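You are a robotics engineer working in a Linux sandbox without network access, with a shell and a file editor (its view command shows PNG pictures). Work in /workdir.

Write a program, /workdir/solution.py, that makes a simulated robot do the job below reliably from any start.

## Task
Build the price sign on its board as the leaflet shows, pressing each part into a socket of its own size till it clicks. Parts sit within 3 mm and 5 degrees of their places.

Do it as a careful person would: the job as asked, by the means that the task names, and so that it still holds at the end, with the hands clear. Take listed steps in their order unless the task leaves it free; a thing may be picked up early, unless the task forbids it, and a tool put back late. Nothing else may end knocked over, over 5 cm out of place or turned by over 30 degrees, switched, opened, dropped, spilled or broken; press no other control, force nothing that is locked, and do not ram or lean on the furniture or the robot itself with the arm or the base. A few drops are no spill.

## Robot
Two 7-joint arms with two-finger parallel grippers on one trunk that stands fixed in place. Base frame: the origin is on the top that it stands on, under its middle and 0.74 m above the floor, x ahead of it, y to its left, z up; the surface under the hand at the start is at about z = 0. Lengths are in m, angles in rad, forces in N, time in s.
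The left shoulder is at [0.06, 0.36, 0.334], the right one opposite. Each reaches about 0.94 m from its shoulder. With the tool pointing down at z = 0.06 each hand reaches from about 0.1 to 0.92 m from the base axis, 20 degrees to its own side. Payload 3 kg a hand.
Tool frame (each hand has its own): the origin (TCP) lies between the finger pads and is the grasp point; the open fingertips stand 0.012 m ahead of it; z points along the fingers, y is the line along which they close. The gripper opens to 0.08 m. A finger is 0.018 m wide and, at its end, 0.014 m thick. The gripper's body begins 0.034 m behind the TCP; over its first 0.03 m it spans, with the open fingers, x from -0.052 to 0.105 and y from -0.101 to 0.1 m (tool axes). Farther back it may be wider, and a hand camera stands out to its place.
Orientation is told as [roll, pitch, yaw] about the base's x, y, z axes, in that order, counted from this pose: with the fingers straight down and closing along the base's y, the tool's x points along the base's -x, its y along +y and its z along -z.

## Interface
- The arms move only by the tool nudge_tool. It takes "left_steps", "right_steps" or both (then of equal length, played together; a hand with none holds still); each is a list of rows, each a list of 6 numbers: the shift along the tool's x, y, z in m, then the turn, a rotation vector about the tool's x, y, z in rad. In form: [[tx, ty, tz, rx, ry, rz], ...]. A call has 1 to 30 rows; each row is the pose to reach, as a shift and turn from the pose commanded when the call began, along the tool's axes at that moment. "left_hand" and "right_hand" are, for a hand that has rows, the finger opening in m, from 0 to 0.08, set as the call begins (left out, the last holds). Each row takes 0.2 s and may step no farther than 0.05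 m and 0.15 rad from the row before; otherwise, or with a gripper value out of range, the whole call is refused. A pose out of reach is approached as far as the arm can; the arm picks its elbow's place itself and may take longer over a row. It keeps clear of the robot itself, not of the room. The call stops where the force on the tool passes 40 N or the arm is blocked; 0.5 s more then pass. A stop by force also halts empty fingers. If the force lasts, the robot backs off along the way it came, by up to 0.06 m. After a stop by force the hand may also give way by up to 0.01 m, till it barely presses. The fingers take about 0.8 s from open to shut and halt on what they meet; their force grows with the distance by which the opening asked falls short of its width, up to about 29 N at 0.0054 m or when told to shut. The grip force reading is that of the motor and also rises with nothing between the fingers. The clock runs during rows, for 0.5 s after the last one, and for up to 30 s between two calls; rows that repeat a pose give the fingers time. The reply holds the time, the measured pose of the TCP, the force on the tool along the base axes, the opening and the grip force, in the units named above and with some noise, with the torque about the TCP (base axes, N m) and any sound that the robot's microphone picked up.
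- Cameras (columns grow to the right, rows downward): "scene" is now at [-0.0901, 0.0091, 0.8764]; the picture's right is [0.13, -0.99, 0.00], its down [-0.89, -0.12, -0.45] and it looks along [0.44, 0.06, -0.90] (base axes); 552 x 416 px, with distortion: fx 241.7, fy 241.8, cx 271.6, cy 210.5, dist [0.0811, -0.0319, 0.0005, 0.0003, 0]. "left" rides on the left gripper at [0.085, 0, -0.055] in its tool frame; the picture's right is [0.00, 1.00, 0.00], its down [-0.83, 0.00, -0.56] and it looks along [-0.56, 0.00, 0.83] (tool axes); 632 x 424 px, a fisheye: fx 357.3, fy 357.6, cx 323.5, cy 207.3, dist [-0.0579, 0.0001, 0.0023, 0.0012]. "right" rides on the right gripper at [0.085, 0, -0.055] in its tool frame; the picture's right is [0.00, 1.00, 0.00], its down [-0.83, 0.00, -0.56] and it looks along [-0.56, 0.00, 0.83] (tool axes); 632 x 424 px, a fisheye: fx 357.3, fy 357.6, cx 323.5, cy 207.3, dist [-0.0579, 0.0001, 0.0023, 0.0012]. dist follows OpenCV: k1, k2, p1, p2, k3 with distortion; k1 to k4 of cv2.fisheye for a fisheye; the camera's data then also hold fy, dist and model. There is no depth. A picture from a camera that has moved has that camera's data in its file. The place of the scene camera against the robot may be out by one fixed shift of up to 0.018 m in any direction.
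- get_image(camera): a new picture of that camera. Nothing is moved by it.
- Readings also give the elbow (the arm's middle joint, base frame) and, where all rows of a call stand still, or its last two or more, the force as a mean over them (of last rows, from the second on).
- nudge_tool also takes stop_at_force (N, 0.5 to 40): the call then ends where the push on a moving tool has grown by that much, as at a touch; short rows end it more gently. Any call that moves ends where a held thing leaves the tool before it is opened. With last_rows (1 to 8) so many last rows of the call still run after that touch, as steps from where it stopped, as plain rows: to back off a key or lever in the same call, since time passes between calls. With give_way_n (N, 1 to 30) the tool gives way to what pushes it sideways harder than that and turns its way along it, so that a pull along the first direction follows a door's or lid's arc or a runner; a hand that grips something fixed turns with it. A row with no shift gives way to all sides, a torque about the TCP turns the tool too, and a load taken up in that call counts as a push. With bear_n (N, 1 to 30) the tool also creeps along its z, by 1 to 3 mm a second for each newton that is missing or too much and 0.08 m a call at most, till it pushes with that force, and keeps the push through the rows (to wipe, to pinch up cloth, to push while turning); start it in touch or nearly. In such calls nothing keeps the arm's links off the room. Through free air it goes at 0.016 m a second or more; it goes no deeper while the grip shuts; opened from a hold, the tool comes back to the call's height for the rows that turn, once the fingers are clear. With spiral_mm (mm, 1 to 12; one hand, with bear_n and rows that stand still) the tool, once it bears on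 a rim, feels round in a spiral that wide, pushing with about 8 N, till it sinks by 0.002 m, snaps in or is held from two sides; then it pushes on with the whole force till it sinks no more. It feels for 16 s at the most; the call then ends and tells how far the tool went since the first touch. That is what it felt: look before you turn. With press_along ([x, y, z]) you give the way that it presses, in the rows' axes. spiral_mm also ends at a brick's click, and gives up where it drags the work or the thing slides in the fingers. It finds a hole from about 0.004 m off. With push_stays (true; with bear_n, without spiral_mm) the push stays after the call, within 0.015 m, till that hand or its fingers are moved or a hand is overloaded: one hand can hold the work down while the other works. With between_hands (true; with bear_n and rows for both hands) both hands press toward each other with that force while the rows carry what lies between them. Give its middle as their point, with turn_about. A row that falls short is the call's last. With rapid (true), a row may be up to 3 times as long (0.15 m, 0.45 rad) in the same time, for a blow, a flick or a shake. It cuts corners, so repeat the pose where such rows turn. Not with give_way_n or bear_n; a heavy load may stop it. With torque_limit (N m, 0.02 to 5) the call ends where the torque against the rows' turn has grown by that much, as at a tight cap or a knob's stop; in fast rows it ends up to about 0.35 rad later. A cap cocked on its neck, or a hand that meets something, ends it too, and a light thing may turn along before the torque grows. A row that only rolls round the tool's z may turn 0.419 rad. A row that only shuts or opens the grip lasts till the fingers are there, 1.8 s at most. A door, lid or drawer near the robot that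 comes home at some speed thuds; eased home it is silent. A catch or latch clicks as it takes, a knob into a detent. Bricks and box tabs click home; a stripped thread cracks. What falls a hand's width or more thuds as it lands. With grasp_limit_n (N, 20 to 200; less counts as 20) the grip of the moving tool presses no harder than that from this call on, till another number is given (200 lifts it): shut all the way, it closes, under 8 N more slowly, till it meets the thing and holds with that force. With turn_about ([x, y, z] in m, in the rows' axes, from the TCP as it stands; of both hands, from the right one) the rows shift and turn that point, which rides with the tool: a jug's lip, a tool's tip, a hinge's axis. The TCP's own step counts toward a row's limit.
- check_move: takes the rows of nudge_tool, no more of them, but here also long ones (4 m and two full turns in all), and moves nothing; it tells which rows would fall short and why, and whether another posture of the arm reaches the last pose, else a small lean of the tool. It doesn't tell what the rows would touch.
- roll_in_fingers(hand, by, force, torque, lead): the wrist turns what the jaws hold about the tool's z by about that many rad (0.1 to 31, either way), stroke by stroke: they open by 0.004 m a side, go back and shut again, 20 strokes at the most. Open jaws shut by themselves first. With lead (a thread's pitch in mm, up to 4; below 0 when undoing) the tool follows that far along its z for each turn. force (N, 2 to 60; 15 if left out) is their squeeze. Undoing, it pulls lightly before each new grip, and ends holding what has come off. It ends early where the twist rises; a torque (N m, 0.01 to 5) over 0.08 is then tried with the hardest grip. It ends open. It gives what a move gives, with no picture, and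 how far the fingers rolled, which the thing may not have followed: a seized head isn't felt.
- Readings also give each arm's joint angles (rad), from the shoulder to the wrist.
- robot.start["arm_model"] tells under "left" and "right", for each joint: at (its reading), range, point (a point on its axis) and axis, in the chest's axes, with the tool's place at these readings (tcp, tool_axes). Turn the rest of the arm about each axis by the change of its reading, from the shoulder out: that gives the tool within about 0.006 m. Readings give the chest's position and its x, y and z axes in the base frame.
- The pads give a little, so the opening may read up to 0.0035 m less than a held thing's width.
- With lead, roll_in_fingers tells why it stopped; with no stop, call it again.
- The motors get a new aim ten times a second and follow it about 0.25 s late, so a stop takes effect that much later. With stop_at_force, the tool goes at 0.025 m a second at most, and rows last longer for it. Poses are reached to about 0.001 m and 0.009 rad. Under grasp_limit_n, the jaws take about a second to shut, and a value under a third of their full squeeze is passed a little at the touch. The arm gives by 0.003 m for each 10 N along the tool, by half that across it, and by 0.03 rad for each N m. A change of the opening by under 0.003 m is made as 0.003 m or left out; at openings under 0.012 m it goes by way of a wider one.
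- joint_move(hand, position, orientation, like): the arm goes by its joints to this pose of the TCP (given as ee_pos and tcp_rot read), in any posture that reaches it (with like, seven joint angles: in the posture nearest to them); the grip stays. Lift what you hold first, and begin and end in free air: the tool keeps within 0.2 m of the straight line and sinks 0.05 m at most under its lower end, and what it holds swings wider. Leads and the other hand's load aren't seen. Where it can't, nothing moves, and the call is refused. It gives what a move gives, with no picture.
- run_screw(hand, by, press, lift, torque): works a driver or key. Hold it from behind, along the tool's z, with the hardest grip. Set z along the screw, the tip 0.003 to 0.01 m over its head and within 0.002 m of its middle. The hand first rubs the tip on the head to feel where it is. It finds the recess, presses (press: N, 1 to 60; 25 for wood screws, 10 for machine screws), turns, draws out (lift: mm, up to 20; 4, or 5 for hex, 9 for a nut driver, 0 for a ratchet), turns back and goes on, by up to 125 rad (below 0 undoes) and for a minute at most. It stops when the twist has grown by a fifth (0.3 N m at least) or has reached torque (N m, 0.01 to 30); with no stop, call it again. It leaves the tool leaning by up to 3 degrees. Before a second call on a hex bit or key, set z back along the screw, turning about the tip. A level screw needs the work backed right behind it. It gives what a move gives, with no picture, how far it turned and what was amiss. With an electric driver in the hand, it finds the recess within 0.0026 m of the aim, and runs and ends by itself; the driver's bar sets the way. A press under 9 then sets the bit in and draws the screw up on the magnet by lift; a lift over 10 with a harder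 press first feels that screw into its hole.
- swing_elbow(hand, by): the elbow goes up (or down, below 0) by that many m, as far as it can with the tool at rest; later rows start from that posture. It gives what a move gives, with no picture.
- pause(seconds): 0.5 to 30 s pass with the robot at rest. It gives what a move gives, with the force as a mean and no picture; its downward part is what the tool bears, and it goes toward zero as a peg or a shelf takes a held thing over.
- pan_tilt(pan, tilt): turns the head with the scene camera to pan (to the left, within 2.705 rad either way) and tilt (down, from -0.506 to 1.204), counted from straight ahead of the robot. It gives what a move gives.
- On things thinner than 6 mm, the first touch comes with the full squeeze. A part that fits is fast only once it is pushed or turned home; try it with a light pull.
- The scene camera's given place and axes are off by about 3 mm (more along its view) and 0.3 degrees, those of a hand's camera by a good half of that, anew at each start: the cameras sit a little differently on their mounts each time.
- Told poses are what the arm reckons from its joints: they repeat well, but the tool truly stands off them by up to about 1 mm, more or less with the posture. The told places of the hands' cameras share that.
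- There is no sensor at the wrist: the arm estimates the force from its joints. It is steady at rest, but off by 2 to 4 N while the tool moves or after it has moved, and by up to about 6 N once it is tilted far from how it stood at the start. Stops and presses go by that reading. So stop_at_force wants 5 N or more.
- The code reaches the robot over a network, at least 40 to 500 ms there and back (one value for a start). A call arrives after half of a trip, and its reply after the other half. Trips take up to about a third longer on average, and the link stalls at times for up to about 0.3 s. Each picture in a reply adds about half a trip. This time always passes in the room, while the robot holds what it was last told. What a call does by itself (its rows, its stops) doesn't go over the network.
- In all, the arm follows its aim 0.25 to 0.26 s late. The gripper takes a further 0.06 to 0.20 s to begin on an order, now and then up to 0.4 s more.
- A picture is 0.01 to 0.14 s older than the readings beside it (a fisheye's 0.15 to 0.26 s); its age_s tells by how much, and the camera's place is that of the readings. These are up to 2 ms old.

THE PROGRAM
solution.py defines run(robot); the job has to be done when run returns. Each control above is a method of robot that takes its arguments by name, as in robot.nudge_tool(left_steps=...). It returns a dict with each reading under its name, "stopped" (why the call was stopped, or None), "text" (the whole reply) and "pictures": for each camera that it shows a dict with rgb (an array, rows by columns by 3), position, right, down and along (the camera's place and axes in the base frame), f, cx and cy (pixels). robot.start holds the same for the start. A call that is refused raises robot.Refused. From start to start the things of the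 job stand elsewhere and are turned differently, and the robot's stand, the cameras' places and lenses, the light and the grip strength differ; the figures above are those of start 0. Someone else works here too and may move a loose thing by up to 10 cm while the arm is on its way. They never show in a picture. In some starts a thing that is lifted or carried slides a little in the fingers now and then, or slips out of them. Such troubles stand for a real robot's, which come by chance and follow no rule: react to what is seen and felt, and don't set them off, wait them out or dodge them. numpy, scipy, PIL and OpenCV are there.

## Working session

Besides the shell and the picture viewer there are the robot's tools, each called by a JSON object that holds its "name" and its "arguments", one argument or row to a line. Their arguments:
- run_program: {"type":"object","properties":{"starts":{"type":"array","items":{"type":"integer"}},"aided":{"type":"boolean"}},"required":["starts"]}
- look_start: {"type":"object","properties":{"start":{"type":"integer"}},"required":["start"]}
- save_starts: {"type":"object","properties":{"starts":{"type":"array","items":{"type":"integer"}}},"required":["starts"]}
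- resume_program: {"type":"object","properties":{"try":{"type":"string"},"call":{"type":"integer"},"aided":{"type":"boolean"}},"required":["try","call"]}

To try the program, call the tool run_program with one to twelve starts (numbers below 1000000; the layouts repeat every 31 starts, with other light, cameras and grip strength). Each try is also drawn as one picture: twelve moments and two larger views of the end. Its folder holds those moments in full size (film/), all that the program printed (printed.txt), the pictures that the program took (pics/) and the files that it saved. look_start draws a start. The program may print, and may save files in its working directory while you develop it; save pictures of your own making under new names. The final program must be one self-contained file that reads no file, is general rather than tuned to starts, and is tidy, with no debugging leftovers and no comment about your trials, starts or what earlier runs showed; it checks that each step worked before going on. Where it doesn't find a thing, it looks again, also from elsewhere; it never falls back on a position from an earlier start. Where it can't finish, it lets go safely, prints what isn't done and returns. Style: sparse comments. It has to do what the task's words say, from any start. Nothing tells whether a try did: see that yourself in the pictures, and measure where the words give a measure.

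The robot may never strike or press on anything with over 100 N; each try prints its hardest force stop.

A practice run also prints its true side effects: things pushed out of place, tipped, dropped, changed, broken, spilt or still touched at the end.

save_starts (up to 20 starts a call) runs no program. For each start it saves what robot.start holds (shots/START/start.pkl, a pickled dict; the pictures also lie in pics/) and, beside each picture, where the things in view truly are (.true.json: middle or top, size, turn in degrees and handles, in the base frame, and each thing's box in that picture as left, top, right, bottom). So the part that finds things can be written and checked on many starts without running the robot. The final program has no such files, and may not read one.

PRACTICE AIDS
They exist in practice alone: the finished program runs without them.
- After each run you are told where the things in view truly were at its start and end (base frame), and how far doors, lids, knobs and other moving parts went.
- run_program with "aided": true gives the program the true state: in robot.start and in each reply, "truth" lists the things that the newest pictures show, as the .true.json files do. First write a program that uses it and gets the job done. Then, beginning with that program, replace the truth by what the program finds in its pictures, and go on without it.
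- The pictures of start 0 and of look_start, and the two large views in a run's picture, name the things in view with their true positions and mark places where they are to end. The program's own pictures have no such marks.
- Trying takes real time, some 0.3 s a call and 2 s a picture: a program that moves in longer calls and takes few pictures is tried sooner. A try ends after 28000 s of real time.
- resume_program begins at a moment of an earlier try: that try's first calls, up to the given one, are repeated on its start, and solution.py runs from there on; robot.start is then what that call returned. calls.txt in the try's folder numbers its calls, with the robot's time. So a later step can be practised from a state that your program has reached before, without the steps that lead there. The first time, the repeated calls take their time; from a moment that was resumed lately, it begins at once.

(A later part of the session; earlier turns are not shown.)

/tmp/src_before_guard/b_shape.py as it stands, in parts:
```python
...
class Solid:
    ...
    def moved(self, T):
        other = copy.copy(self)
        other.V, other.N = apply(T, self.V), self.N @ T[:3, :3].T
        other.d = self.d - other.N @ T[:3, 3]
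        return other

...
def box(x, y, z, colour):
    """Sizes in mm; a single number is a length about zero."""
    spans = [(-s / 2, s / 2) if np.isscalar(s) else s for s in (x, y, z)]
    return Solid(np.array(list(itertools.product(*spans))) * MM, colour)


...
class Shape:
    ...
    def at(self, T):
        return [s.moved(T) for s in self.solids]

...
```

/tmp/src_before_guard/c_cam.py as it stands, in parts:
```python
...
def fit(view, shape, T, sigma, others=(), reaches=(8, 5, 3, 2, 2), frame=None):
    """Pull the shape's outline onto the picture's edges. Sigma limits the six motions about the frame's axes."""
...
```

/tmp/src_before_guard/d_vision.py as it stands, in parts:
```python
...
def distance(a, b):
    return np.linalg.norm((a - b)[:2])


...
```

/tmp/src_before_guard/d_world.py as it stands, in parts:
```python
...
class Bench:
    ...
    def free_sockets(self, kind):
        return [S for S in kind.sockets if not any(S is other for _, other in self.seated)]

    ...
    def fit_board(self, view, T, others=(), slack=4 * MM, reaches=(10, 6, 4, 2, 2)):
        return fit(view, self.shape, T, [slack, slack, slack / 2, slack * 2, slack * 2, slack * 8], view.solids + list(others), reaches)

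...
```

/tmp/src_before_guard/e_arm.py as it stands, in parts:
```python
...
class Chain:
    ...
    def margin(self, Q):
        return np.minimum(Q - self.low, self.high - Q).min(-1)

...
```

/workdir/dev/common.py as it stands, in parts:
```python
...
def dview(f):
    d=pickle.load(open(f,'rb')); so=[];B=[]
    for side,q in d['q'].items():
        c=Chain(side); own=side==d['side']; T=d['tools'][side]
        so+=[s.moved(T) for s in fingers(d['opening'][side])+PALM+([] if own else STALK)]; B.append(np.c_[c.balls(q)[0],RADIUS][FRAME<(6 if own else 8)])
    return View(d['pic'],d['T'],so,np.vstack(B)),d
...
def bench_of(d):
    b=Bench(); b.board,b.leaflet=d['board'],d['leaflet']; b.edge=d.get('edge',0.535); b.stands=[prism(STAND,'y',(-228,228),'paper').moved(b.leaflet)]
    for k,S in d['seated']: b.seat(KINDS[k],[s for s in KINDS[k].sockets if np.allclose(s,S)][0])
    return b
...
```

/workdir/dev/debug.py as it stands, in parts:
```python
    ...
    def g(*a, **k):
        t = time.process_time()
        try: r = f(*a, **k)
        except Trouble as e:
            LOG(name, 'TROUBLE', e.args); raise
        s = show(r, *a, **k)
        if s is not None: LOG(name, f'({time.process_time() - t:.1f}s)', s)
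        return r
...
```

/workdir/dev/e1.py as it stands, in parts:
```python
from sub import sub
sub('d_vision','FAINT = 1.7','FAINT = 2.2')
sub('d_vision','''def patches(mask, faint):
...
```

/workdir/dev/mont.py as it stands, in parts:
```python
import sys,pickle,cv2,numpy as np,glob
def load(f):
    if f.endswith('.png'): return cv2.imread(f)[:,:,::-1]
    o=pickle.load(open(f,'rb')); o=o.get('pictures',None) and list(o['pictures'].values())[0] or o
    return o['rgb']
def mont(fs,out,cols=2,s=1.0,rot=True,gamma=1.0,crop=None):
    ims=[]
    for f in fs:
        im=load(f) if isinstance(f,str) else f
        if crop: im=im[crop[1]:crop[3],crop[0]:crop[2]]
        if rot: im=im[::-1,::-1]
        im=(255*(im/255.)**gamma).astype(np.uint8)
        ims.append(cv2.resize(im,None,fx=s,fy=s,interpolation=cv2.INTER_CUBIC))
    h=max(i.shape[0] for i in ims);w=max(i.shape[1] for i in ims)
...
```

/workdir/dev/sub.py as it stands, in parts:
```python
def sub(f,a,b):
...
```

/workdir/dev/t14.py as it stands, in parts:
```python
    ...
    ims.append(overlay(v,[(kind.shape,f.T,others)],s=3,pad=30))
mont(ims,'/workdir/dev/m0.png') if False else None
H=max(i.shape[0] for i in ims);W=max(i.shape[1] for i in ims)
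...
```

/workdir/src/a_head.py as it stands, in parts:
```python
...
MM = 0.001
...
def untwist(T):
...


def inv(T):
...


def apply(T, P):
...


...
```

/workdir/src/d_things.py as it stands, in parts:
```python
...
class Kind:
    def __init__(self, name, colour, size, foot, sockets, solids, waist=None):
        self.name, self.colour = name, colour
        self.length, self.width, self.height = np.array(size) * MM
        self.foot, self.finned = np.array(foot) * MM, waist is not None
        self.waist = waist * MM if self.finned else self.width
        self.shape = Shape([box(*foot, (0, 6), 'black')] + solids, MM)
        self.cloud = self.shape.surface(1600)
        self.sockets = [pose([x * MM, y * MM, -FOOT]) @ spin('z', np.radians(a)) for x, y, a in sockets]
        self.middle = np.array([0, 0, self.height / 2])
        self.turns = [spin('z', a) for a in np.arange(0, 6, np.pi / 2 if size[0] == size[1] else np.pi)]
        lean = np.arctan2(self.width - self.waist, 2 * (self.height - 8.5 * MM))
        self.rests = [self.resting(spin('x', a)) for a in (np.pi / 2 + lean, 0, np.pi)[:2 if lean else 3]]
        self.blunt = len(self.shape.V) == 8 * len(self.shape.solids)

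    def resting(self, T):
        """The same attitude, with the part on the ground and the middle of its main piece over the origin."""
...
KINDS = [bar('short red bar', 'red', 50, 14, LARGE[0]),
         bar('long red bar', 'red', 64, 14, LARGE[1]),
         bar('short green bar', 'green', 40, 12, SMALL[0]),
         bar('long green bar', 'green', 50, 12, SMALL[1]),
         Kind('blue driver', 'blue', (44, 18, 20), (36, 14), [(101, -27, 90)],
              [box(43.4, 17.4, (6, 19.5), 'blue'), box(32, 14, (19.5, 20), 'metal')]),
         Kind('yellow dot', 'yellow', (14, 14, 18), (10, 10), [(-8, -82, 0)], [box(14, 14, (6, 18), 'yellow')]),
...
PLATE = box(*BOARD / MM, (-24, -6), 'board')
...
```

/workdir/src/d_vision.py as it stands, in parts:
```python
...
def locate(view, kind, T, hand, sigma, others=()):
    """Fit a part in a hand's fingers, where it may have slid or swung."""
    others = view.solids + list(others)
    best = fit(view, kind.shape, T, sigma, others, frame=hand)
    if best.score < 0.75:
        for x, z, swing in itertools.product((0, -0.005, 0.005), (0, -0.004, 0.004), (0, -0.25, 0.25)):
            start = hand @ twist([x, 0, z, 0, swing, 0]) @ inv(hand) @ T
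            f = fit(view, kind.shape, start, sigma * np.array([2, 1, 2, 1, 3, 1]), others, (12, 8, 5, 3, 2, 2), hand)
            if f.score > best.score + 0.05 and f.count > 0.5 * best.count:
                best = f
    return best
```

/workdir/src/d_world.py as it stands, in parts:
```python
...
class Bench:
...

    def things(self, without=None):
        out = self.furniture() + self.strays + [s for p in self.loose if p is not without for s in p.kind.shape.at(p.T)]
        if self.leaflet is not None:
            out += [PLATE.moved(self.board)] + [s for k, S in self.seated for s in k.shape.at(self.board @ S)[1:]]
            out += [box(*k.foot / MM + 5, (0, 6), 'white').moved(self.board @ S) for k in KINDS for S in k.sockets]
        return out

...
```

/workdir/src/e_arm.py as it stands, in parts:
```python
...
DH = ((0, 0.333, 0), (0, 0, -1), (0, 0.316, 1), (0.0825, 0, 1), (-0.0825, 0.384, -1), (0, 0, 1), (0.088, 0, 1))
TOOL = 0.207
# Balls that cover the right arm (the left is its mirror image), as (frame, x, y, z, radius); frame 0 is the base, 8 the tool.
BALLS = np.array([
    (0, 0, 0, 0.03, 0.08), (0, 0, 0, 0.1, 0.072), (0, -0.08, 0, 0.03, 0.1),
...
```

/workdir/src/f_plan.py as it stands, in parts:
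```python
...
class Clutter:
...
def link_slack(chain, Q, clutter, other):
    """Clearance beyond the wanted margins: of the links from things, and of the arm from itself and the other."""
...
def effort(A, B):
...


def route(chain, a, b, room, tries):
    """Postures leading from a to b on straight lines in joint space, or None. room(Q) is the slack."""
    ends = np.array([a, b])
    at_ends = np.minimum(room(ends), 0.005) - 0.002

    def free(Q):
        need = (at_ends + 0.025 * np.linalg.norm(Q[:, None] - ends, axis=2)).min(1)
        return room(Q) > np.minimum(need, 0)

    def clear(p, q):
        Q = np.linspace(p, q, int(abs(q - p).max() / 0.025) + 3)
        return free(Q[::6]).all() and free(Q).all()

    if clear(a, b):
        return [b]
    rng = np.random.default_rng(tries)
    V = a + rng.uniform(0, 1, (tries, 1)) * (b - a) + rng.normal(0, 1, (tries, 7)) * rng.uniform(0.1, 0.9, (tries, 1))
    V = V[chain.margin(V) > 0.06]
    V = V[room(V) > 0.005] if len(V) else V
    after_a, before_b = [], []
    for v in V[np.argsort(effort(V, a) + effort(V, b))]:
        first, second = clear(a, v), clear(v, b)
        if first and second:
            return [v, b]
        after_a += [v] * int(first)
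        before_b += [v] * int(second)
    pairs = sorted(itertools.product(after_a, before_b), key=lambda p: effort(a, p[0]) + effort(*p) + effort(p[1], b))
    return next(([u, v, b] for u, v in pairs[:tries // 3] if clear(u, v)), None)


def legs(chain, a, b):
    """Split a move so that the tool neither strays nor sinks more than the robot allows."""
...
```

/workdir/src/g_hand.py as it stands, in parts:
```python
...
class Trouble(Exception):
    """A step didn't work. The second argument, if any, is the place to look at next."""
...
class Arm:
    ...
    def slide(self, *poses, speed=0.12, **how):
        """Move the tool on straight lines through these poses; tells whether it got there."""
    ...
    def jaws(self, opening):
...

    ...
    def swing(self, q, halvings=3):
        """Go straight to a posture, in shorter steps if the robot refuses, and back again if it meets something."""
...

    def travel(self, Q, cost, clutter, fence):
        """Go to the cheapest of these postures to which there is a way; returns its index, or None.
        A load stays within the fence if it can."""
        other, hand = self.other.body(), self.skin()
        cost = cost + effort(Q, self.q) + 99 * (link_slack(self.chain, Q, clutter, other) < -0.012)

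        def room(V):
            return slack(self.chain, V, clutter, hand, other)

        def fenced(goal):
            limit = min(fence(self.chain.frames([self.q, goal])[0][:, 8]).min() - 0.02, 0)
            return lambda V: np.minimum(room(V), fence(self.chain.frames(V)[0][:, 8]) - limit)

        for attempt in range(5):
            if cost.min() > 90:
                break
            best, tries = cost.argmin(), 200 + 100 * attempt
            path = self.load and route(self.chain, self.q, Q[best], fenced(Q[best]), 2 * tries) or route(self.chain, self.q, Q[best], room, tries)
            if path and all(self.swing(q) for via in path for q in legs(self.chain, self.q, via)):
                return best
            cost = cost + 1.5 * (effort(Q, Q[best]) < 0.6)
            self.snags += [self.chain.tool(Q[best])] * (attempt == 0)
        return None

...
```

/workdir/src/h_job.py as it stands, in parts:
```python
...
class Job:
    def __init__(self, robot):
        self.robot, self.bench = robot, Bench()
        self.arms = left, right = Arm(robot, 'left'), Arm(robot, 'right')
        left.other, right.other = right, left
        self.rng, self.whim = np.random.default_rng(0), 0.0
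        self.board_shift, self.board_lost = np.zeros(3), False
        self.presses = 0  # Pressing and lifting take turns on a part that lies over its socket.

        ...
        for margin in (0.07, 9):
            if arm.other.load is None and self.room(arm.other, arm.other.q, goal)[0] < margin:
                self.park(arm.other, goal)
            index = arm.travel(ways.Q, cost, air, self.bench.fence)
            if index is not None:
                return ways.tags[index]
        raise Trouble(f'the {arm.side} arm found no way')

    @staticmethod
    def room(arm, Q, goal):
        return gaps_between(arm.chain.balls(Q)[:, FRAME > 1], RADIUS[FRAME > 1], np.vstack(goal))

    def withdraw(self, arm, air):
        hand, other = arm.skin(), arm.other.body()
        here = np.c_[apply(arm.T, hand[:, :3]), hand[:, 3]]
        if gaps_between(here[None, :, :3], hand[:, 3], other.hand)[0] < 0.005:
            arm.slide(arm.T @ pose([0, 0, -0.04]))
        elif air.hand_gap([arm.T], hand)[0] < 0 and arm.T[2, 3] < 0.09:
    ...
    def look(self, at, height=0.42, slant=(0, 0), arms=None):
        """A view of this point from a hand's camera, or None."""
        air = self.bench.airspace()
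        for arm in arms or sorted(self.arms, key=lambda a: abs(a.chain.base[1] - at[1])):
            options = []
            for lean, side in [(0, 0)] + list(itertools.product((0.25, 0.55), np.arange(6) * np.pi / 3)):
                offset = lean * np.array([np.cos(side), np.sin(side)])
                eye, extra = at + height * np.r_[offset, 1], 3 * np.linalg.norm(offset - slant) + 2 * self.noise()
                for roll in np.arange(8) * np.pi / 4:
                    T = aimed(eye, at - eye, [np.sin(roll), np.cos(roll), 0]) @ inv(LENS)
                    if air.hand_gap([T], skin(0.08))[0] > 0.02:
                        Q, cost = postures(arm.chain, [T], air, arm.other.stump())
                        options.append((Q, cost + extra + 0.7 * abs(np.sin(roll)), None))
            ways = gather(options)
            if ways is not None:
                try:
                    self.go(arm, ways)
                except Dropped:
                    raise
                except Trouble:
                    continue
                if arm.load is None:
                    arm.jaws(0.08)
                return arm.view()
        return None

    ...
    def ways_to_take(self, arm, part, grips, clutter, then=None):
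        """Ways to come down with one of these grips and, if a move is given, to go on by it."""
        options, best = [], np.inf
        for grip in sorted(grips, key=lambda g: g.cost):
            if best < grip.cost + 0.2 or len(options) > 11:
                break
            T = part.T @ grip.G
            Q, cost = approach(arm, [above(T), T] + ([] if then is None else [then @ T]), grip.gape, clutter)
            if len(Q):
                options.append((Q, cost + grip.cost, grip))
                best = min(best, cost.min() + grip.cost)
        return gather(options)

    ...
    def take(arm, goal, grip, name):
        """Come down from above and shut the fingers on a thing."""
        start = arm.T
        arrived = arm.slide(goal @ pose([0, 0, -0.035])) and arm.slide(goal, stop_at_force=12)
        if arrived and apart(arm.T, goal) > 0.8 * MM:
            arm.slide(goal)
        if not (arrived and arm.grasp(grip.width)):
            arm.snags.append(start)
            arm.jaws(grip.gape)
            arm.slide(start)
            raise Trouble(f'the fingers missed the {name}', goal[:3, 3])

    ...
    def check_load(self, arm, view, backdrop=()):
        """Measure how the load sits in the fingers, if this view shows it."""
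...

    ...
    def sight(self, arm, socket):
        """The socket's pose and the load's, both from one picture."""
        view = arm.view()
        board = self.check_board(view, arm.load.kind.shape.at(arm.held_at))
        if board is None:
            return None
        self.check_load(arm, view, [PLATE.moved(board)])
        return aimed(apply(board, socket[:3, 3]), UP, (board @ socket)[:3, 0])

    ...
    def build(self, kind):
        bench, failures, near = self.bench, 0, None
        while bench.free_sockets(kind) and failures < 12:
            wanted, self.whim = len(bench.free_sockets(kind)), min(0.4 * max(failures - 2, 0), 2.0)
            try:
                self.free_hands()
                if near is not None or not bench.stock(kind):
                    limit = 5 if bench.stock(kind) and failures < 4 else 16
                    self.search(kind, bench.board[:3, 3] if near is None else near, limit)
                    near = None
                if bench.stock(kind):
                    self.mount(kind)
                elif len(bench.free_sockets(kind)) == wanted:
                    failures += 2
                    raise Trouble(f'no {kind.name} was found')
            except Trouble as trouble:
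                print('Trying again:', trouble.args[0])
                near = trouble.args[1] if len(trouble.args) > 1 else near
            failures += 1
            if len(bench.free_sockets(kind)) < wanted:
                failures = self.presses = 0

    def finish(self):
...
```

```bash
cd /workdir; grep -h -n "joint_move.*stopped" runs/02[4-9]_*/log.txt runs/031_*/log.txt | cut -c1-60 | head; grep -l "joint_move.*stopped" runs/02[4-9]_*/log.txt runs/031_*/log.txt; grep -c "REFUSED" runs/031_*/log.txt | tr '\n' ' '; grep -h "passed its limit" runs/026_*/log.txt runs/031_*/log.txt | sed -E "s/ +/ /g" | cut -c1-330; cat dev/sub.py
```

```text
494:312 [882] joint_move {'hand': 'right', 'position': [0.33
1091:679 [1760] joint_move {'hand': 'right', 'position': [0.
242:152 [460] joint_move {'hand': 'left', 'position': [0.365
1679:940 [2334] joint_move {'hand': 'right', 'position': [0.
510:318 [884] joint_move {'hand': 'right', 'position': [0.42
47:32 [156] joint_move {'hand': 'left', 'position': [0.4361,
46:30 [145] joint_move {'hand': 'left', 'position': [0.3483,
509:318 [1055] joint_move {'hand': 'right', 'position': [0.3
337:210 [721] joint_move {'hand': 'left', 'position': [0.398
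432:268 [892] joint_move {'hand': 'left', 'position': [0.480
runs/024_start26/log.txt
runs/024_start28/log.txt
runs/024_start30/log.txt
runs/025_start0/log.txt
runs/025_start11/log.txt
runs/025_start12/log.txt
runs/026_start32/log.txt
runs/026_start34/log.txt
runs/026_start37/log.txt
runs/026_start49/log.txt
runs/031_start73/log.txt
runs/031_start79/log.txt
runs/031_start84/log.txt
runs/031_start62/log.txt:6 runs/031_start67/log.txt:1 runs/031_start69/log.txt:1 runs/031_start71/log.txt:10 runs/031_start73/log.txt:15 runs/031_start74/log.txt:4 runs/031_start79/log.txt:2 runs/031_start84/log.txt:4 runs/031_start87/log.txt:7 runs/031_start88/log.txt:4 runs/031_start89/log.txt:6 runs/031_start92/log.txt:2 81 [344] nudge_tool {'left_steps': '1 rows to [ 0.04 -0.05 12. 0. 0. 0. ]', 'stop_at_force': 24} -> t=146.6 p=[307.8 68.8 39.8] q=[-0.68 0.27 -0.12 -2.74 0.28 3.01 0.47] F=[-1.4, -1.7, 0.2] w=0.0131 g=38.3 stopped in row 1 (left hand): the force on the tool passed its limit at 40 N (the readings are from after the stop); the com
548 [1533] nudge_tool {'right_steps': '3 rows to [0. 0. 0. 0. 0. 0.]', 'bear_n': 25, 'press_along': [-0.0019999986666669337, -0.0029999895000130247, 0.9999935000130415], 'spiral_mm': 3} -> t=867.1 p=[263.6 -19.6 39.3] q=[ 0.17 0.41 0.67 -2.62 -0.96 2.83 -1.42] F=[0.2, 3.2, -4.3] w=0.0111 g=38.5 stopped in row 3 (right hand): the
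217 [889] nudge_tool {'right_steps': '1 rows to [-0.17 0.04 12. 0. 0. 0. ]', 'stop_at_force': 24} -> t=454.4 p=[328.8 -67.4 37.2] q=[ 0.19 0.36 0.47 -2.65 -0.8 2.91 -1.76] F=[0.2, -2.5, 6.1] w=0.0135 g=24.8 stopped in row 1 (right hand): the force on the tool passed its limit at 56 N (the readings are from after the stop); the c
569 [1591] nudge_tool {'left_steps': '3 rows to [0. 0. 0. 0. 0. 0.]', 'bear_n': 25, 'press_along': [0.011999712002073592, -0.0019998546684909238, 0.9999260010086608], 'spiral_mm': 3} -> t=933.1 p=[320.1 179.2 36.5] q=[-0.31 0.22 -0.11 -2.9 0.69 3.12 2.03] F=[2.6, 2.0, 1.7] w=0.0112 g=27.3 stopped in row 3 (left hand): the force 
599 [1437] nudge_tool {'right_steps': '5 rows to [0. 0. 0. 0. 0. 0.]', 'right_hand': 0.0} -> t=956.7 p=[381.1 52.5 23. ] q=[ 1.25 0.56 -0.29 -2.22 -0.01 2.68 -2.64] F=[0.2, -1.1, -0.3] w=0.0077 g=43.8 stopped in row 1 (right hand): the force on the tool passed its limit at 40 N (the readings are from after the stop); the command
699 [1812] nudge_tool {'left_steps': '3 rows to [0. 0. 0. 0. 0. 0.]', 'bear_n': 25, 'press_along': [0.0019999986666669337, 0.004999969166737708, 0.9999855000517082], 'spiral_mm': 3} -> t=1190.0 p=[273.1 410. 37.2] q=[ 0.24 0.26 -0.3 -2.83 -2.27 3.24 0.62] F=[0.1, 1.8, 6.5] w=0.0132 g=32.2 stopped in row 3 (left hand): the force 
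700 [1815] nudge_tool {'left_steps': '6 rows to [ 0.04 0.07 14. 0. 0. 0. ]', 'stop_at_force': 25} -> t=1191.7 p=[273.1 409.9 37.3] q=[ 0.24 0.25 -0.3 -2.83 -2.26 3.24 0.6 ] F=[-1.1, 0.0, 3.6] w=0.0132 g=31.7 stopped in row 4 (left hand): the force on the tool passed its limit at 40 N (the readings are from after the stop); the c
538 [1363] joint_move {'hand': 'left', 'position': [0.3406, 0.2784, 0.0353], 'like': [1.01, 0.58, -0.83, -2.65, -0.23, 2.35, 1.57], 'orientation': [-0.8134, -0.4223, -1.0559]} -> t=966.8 p=[338.6 315.4 27.5] q=[ 0.96 0.39 -0.79 -2.8 -0.58 2.62 1.67] F=[-1.2, 3.8, 0.5] w=0.0092 g=31.1 stopped (left hand): the force on the tool pa
580 [1482] nudge_tool {'right_steps': '3 rows to [0. 0. 0. 0. 0. 0.]', 'bear_n': 25, 'press_along': [0.003999989333341867, 0.00699988683400539, 0.9999675003067071], 'spiral_mm': 3} -> t=1016.6 p=[239.9 117.6 37.6] q=[ 1. 0.48 0.18 -2.33 -0.28 2.79 -0.16] F=[-1.1, 2.2, 1.3] w=0.0133 g=33.1 stopped in row 3 (right hand): the force
427 [1079] nudge_tool {'right_steps': '3 rows to [0. 0. 0. 0. 0. 0.]', 'bear_n': 25, 'press_along': [0.0019999986666669337, -0.003999981333365867, 0.9999900000273334], 'spiral_mm': 3} -> t=691.8 p=[235.1 53. 38.3] q=[ 0.65 0.42 0.41 -2.51 -0.58 2.84 -1.57] F=[-2.0, 1.3, -0.8] w=0.011 g=42.1 stopped in row 3 (right hand): the for
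def sub(f,a,b):
    f='/workdir/src/'+f+'.py'; s=open(f).read(); assert s.count(a)==1,(f,s.count(a),a); open(f,'w').write(s.replace(a,b))
```

```bash
cd /workdir; for f in runs/026_*/log.txt runs/031_*/log.txt; do grep -H "joint_move.*stopped" $f | sed -E "s/ +/ /g; s/'orientation': \[[^]]*\]//; s/'hand': //; s/'position': //; s/runs.//; s/.log.txt//" | cut -c1-400; done; grep -h REFUSED runs/031_*/log.txt | sed -E "s/.*\} //" | cut -c1-150 | sed -E 's/[0-9.]+/N/g' | sort | uniq -c
```

```text
026_start32:318 [1055] joint_move {'right', [0.3857, -0.4055, 0.0865], 'like': [1.43, 0.09, -1.46, -2.86, 1.64, 2.79, 1.57], } -> t=519.4 p=[ 380.2 -405.8 82.1] q=[ 1.47 0.26 -1.46 -2.86 1.37 2.67 1.64] F=[-0.6, -0.1, -0.8] w=0.0 g=28.9 stopped (right hand): the held thing left the tool; the commanded pose is now the measured one stopped (right hand): the held thing left the tool; the commanded po
026_start34:210 [721] joint_move {'left', [0.3989, 0.0032, 0.1253], 'like': [0.29, 0.41, -1.05, -2.43, 0.88, 2.58, 0.16], } -> t=342.1 p=[449. 14.9 82.6] q=[-0.2 0.42 -0.48 -2.3 0.51 2.64 -0.54] F=[0.0, 1.1, -0.2] w=0.0068 g=0.1 stopped (left hand): the held thing left the tool; the commanded pose is now the measured one stops so far: 1, the hardest at 40 N stopped (left hand): the held thing left
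026_start34:268 [892] joint_move {'left', [0.4805, 0.2299, 0.3212], 'like': [-0.39, -0.28, 0.24, -2.43, -0.45, 2.06, 2.78], } -> t=434.6 p=[559. 272.7 144.2] q=[ 0.06 0.18 -0.19 -2.42 -0.77 2.62 2.2 ] F=[0.5, -2.0, 1.4] w=0.0038 g=0.0 stopped (left hand): the held thing left the tool; the commanded pose is now the measured one heard: thud stops so far: 1, the hardest at 40 N stopped (left hand): t
026_start37:153 [548] joint_move {'left', [0.42, 0.2082, 0.1281], 'like': [-1.72, -0.61, 1.64, -2.83, -0.26, 2.91, 1.78], } -> t=258.6 p=[421.8 208.9 128.6] q=[-1.72 -0.61 1.64 -2.83 -0.25 2.91 1.76] F=[3.2, 1.9, -1.4] w=0.0 g=0.1 stopped (left hand): the held thing left the tool; the commanded pose is now the measured one heard: thud stopped (left hand): the held thing left the tool; the commande
026_start49:266 [870] joint_move {'left', [0.3447, -0.1937, 0.1281], 'like': [-1.58, 0.55, 0.47, -2.31, 0.02, 3.44, -0.4], } -> t=440.7 p=[ 313.8 -117.8 69.1] q=[-1.25 0.45 0.15 -2.24 -0.14 2.68 -0.98] F=[-0.3, 0.5, -0.3] w=0.0 g=26.4 stopped (left hand): the held thing left the tool; the commanded pose is now the measured one stopped (left hand): the held thing left the tool; the commanded pose i
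031_start73:232 [705] joint_move {'right', [0.2747, 0.1937, 0.1281], 'like': [2.0, 0.6, -0.83, -2.38, -0.37, 3.45, 0.92], } -> t=412.6 p=[277.9 18.7 67.1] q=[ 1.53 0.29 -0.43 -2.59 -0.1 2.85 1.64] F=[1.8, -0.7, 0.9] w=0.0373 g=0.1 stopped (right hand): the held thing left the tool; the commanded pose is now the measured one stopped (right hand): the held thing left the tool; the commanded pose is 
031_start73:659 [1716] joint_move {'right', [0.2726, 0.4083, 0.0864], 'like': [0.82, 1.1, 0.65, -1.31, -0.72, 2.52, -3.13], } -> t=1124.7 p=[329.8 24.6 110.6] q=[ 0.33 0.48 0.7 -2.13 -0.49 1.97 -0.63] F=[1.3, -0.9, 1.7] w=0.0 g=24.3 stopped (right hand): the held thing left the tool; the commanded pose is now the measured one stopped (right hand): the held thing left the tool; the commanded pose i
031_start79:538 [1363] joint_move {'left', [0.3406, 0.2784, 0.0353], 'like': [1.01, 0.58, -0.83, -2.65, -0.23, 2.35, 1.57], } -> t=966.8 p=[338.6 315.4 27.5] q=[ 0.96 0.39 -0.79 -2.8 -0.58 2.62 1.67] F=[-1.2, 3.8, 0.5] w=0.0092 g=31.1 stopped (left hand): the force on the tool passed its limit at 52 N (the readings are from after the stop); the commanded pose is now the measured one stops so far: 
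031_start84:644 [1732] joint_move {'left', [0.4251, 0.106, 0.1246], 'like': [0.71, 0.63, -1.0, -2.35, -0.5, 2.19, 2.36], } -> t=1132.3 p=[380.8 441.9 92.3] q=[ 1.63 -0.53 -1.67 -2.83 -1.1 2.56 1.41] F=[-0.7, 0.7, -0.3] w=0.0146 g=0.0 stopped (left hand): the held thing left the tool; the commanded pose is now the measured one stopped (left hand): the held thing left the tool; the commanded pose is
     62 it found no way there; nothing moved
```

```bash
cd /workdir/dev; cp -r ../src src_v2; cat > ed.py <<'E'
from sub import sub
sub('f_plan',"    V = V[chain.margin(V) > 0.06]\n","    V = V[(chain.margin(V) > 0.06) & (abs(V[:, 1]) > UPRIGHT_ARM)]\n")
sub('e_arm',"TOOL = 0.207\n","TOOL = 0.207\nUPRIGHT_ARM = 0.1  # With less lean in the second joint, the first and third may end anywhere.\n")
sub('g_hand',"""        cost = cost + effort(Q, self.q) + 99 * (link_slack(self.chain, Q, clutter, other) < -0.012)
""","""        cost = cost + effort(Q, self.q) + 99 * (link_slack(self.chain, Q, clutter, other) < -0.012)
        cost = cost + 20 * np.maximum(UPRIGHT_ARM - abs(Q[:, 1]), 0)
""")
sub('g_hand',"""            if path and all(self.swing(q) for via in path for q in legs(self.chain, self.q, via)):
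""","""            if path and self.run_along(path):
""")
sub('g_hand',"""    def travel(self, Q, cost, clutter, fence):""","""    def run_along(self, path):
        \"\"\"Swing through these postures; gives up if the arm ends off the way that was found clear.\"\"\"
        stops = [q for a, b in zip([self.q] + path, path) for q in legs(self.chain, a, b)]
        return all(self.swing(q) and (q is stops[-1] or abs(self.q - q).max() < 0.16) for q in stops)

    def travel(self, Q, cost, clutter, fence):""")
sub('d_vision',"if f.score > best.score + 0.05 and f.count > 0.5 * best.count:","if f.score > best.score + 0.1 and f.score * f.count > 1.1 * best.score * best.count:")
sub('d_things',"sockets, solids, waist=None):","sockets, solids, waist=None, trim=()):")
sub('d_things',"""        self.blunt = len(self.shape.V) == 8 * len(self.shape.solids)
""","""        self.blunt = len(self.shape.V) == 8 * len(self.shape.solids)
        self.shape.solids += trim  # It hides edges, but bears nothing.
""")
sub('d_things',"box(32, 14, (19.5, 20), 'metal')]),","box(32, 14, (19.5, 20), 'metal')], trim=[box(34, 13, (19.5, 23), 'metal')]),")
sub('d_world',"""            out += [PLATE.moved(self.board)] + [s for k, S in self.seated for s in k.shape.at(self.board @ S)[1:]]
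""","""            out += self.sign(self.board)
""")
sub('d_world',"""    def things(self, without=None):""","""    def sign(self, board):
        return [PLATE.moved(board)] + [s for k, S in self.seated for s in k.shape.at(board @ S)[1:]]

    def things(self, without=None):""")
sub('h_job',"self.check_load(arm, view, [PLATE.moved(board)])","self.check_load(arm, view, self.bench.sign(board))")
sub('h_job',"""        self.presses = 0  #""","""        self.missed = []  # The widths of grips that failed since the last part went home.
        self.presses = 0  #""")
sub('h_job',"""        options, best = [], np.inf
        for grip in sorted(grips, key=lambda g: g.cost):
""","""        options, best = [], np.inf
        grips = [g._replace(cost=g.cost + sum(abs(g.width - w) < 3 * MM for w in self.missed)) for g in grips]
        for grip in sorted(grips, key=lambda g: g.cost):
""")
sub('h_job',"""    @staticmethod
    def take(arm, goal, grip, name):""","""    def take(self, arm, goal, grip, name):""")
sub('h_job',"""            arm.snags.append(start)
            arm.jaws(grip.gape)
            arm.slide(start)
            raise Trouble(f'the fingers missed""","""            self.missed.append(grip.width)
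            arm.snags.append(start)
            arm.jaws(grip.gape)
            arm.slide(start)
            raise Trouble(f'the fingers missed""")
sub('h_job',"""        if arm.load is None:
            raise Trouble(f'the fingers did not""","""        if arm.load is None:
            self.missed.append(grip.width)
            raise Trouble(f'the fingers did not""")
sub('h_job',"                failures = self.presses = 0\n","                failures, self.presses, self.missed = 0, 0, []\n")
E
python3 ed.py; grep -n "grip.cost\|g.cost" ../src/h_job.py | cut -c1-170; cat fake.py | head -70
```

```text
171:        grips = [g._replace(cost=g.cost + sum(abs(g.width - w) < 3 * MM for w in self.missed)) for g in grips]
172:        for grip in sorted(grips, key=lambda g: g.cost):
173:            if best < grip.cost + 0.2 or len(options) > 11:
178:                options.append((Q, cost + grip.cost, grip))
179:                best = min(best, cost.min() + grip.cost)
199:            if any(g.cost < pair[0].cost + 0.5 and g.width == kind.waist for g in out):
203:                out += [g._replace(cost=g.cost + ways.cost.min()) for g in pair]
212:                then = [g.cost for g in seating[arm.other] if g.width == part.kind.waist]
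213:                grips = [g._replace(cost=g.cost + min(then)) for g in foot_grips(part.kind, attitude) if then]
244:        return grips + [g._replace(cost=g.cost + 0.5) for g in others]
289:            total += max(min((g.cost for g in grips), default=12) - 1.8, 0)
481:                options.append((Q, cost + grip.cost + 5 * dark, grip))
624:        if not any(g.cost < 5 and g.width == kind.waist for grips in seating.values() for g in grips):
"""Kinematic stand-in for the robot with perception taken from the surveys: tests the planning only."""
from replay import *
import common
from collections import Counter
class Refused(Exception): pass
class Fake:
    Refused=Refused
    def __init__(s,start):
        s.ch={a:Chain(a) for a in('left','right')}; s.q={a:s.ch[a].convert(start[a+'_joint angles']) for a in s.ch}; s.w={a:0.08 for a in s.ch}
        s.start={**start,**s.reply()}; s.moves=0; s.eff=0; s.short=0; s.next_width=None
    def reply(s,**k):
        o=dict(stopped=None,**k)
        for a,c in s.ch.items():
            T=c.tool(s.q[a]); o[a+'_ee_pos']=T[:3,3]; o[a+'_tcp_rot']=Rotation.from_matrix(T[:3,:3]@DOWN).as_euler('xyz'); o[a+'_joint angles']=c.convert(s.q[a]); o[a+'_gripper_width']=s.w[a]; o[a+'_force']=[0,0,0]
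        return o
    def joint_move(s,hand,position,orientation,like):
        q=s.ch[hand].convert(like); s.moves+=1; s.eff+=abs(q-s.q[hand]).max(); s.q[hand]=q; return s.reply()
    def nudge_tool(s,**k):
        a='left' if 'left_steps' in k else 'right'; c=s.ch[a]; T=c.tool(s.q[a])
        for r in k[a+'_steps']:
            q=c.follow(s.q[a][None],T@twist(np.array(r)))[0]
            if np.isnan(q).any() or c.margin(q)<0: s.short+=1; break
            s.q[a]=q
        if a+'_hand' in k: s.w[a]=k[a+'_hand'] or s.next_width or 0; s.next_width=None
        return s.reply(heard='snap' if 'bear_n' in k else None)
def play(n,verbose=False):
    start=pickle.load(open(f'/workdir/shots/{n}/start.pkl','rb')); robot=Fake(start); job=Job(robot); b=job.bench=load_bench(n)
    b.loose=[Part(KINDS[k],T,s) for k,T,s in pickle.load(open(f"/tmp/cache_v2/bench{n}.pkl","rb"))["loose"]] if n in (8,9) else b.loose; b.loose=[p for k in KINDS for p in b.stock(k)]
    b.loose=[p._replace(T=aimed(middle(p)*[1,1,0],UP,p.T[:3,0])@p.kind.rests[0]) if p.kind.attitude(p.T)==1 and p.kind.colour!='blue' else p for p in b.loose]
    world=list(b.loose); notes=[]; B=b.board
    def note(view,centre,radius):
        seen=[p for p in world if distance(middle(p),centre)<radius]
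        for p in seen: b.add(p)
        return seen
    b.note=note; job.check_board=lambda *a:b.board; job.check_load=lambda *a:None; job.proud=lambda *a:0.0; job.search=lambda *a:None; job.examine=lambda *a:None; job.stands_out=lambda *a:False
    for arm in job.arms:
        arm.view=lambda:None
        def grasp(width,arm=arm):
            robot.next_width=width; ok=Arm.grasp(arm,width)
            world[:]=[p for p in world if p is not job.current]; return ok
        arm.grasp=grasp
    sd=job.set_down
    def set_down(arm,spots):
        old=list(b.loose); sd(arm,spots); world.extend(p for p in b.loose if not any(p is w for w in old)); notes.append('detour')
    job.set_down=set_down
    sb=job.shift_board
    def shift_board(shift):
        job.current=None; r=sb(shift); notes.append(f"shift {shift*1e3} at {len(b.seated)} {r}"); return r
    job.shift_board=shift_board
    ch=job.choose; costs=[]
    def choose(*a):
        t=time.time(); p=ch(*a); costs.append(p.cost); job.current=p.part
        g=p.ways.tags[p.ways.cost.argmin()]
        if p.spot is not None and g.cost>1.2: notes.append(f'{p.part.kind.name[:9]}{np.round(middle(p.part)[:2]*1e3)} g{g.cost:.1f}')
        if verbose: print('  ',p.arm.side,round(p.cost,2),pp(p.part),None if p.spot is None else p.spot[:3,3],f'{time.time()-t:.1f}s')
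        return p
    job.choose=choose
    common.print=lambda *a:notes.append(a[-1])
    t=time.time()
    for arm in job.arms: arm.rise(0.38-arm.T[2,3])
    for k in KINDS: job.build(k)
    del common.print
    left=[pp(p) for p in world]
    print(n,f'{time.time()-t:.0f}s moves {robot.moves} short {robot.short} max {max(costs,default=0):.1f}',dict(Counter(notes)),'LEFT' if left else '',left or '',flush=True)
if __name__=='__main__':
    for n in map(int,sys.argv[1:]): play(n,len(sys.argv)==2)
```

```bash
cd /workdir/dev; export OMP_NUM_THREADS=1; cat > t19.py <<'E'
from common import *
out=[]
for f in sorted(glob.glob('/workdir/runs/031_*/v*_confirm.pkl')):
    v,d=dview(f); b=bench_of(d)
    if len(b.seated)>=16: continue
    kind=[k for k in KINDS if b.free_sockets(k)][0]
    socket=min(b.free_sockets(kind),key=lambda S:distance((b.board@S)[:3,3],apply(d['tool'],[0,0,0.065])))
    board=b.fit_board(v,b.board,kind.shape.at(b.board@socket)); seat=board.T@socket; r=[]
    for back in ([PLATE.moved(board.T)],b.sign(board.T)):
        g=fit(v,kind.shape,seat,[0.3*MM,0.3*MM,3*MM,0.03,0.03,0.02],v.solids+back); off=untwist(inv(seat)@g.T)
        r+=[g.score,g.count,off[2]*1e3,np.hypot(*off[:2])*1e3]
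    out.append([KINDS.index(kind)]+r)
out=np.array(out)
for k in range(6):
    o=out[out[:,0]==k,1:]; print(k,len(o),'min',o.min(0),'max',o.max(0),'std',o.std(0)[[2,6]])
E
python3 t19.py; cat > ends.py <<'E'
from common import *
ims=[]
for run in sorted(glob.glob(f'/workdir/runs/{sys.argv[1]}')):
    v,d=dview(sorted(glob.glob(run+'/v*_confirm.pkl'))[-1]); im=(255*(v.rgb/255)**0.6).astype(np.uint8).copy(); cv2.putText(im,run[-3:],(5,20),0,0.7,(255,255,0),2); ims.append(cv2.resize(im,None,fx=0.75,fy=0.75,interpolation=cv2.INTER_AREA))
while len(ims)%4: ims.append(ims[0]*0)
cv2.imwrite('/workdir/dev/m0.png',np.vstack([np.hstack(ims[i:i+4]) for i in range(0,len(ims),4)])[...,::-1])
E
python3 ends.py '031_*'; ls ../runs/031_start62 | grep -v '^v0' ; ls ../runs/031_start62/film; for r in ../runs/031_*; do grep -E "# (bear|press_top)" $r/log.txt | tail -2 | tr '\n' ' '; echo; done
```

```text
0 36 min [  0.9  132.    -0.47   0.01   0.9  132.    -0.47   0.01] max [  0.98 132.    -0.05   0.13   0.98 132.    -0.05   0.13] std [0.12 0.12]
1 48 min [  0.8  160.    -0.36   0.03   0.86 123.    -0.38   0.02] max [  0.96 160.     1.35   0.24   0.97 142.     1.49   0.22] std [0.32 0.42]
2 36 min [  0.81 112.    -0.63   0.01   0.81 112.    -0.63   0.01] max [  0.98 112.     0.92   0.13   0.98 112.     0.92   0.13] std [0.33 0.33]
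3 48 min [  0.66 132.    -0.51   0.02   0.73  97.    -0.68   0.01] max [  0.89 132.     0.93   0.15   0.97 108.     1.37   0.14] std [0.24 0.38]
4 13 min [  0.19 109.     0.49   0.04   0.19 109.     0.49   0.04] max [  0.8  146.     2.33   0.17   0.8  146.     2.33   0.17] std [0.46 0.46]
5 12 min [ 0.77 80.   -0.82  0.02  0.77 80.   -0.82  0.02] max [ 0.87 80.    0.56  0.15  0.87 80.    0.56  0.15] std [0.44 0.44]
calls.txt
film
film.png
log.txt
pics
printed.txt
solution.py
00_0s.png
01_49s.png
02_87s.png
03_143s.png
04_203s.png
05_293s.png
06_408s.png
07_565s.png
08_737s.png
09_910s.png
10_1068s.png
11_1188s.png
   # bear (0.0s) clicked True    # bear (0.0s) clicked True 
   # bear (0.0s) clicked True    # bear (0.0s) clicked True 
   # bear (0.0s) clicked True    # bear (0.0s) clicked True 
   # bear (0.0s) clicked True    # bear (0.0s) clicked True 
   # bear (0.0s) clicked True    # bear (0.0s) clicked True 
   # bear (0.0s) clicked True    # bear (0.0s) clicked True 
   # bear (0.0s) clicked True    # bear (0.0s) clicked True 
   # bear (0.0s) clicked True    # bear (0.0s) clicked True 
   # bear (0.0s) clicked True    # bear (0.0s) clicked True 
   # bear (0.0s) clicked True    # bear (0.0s) clicked False 
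   # bear (0.0s) clicked True    # bear (0.0s) clicked True 
   # bear (0.0s) clicked True    # bear (0.0s) clicked True 
```

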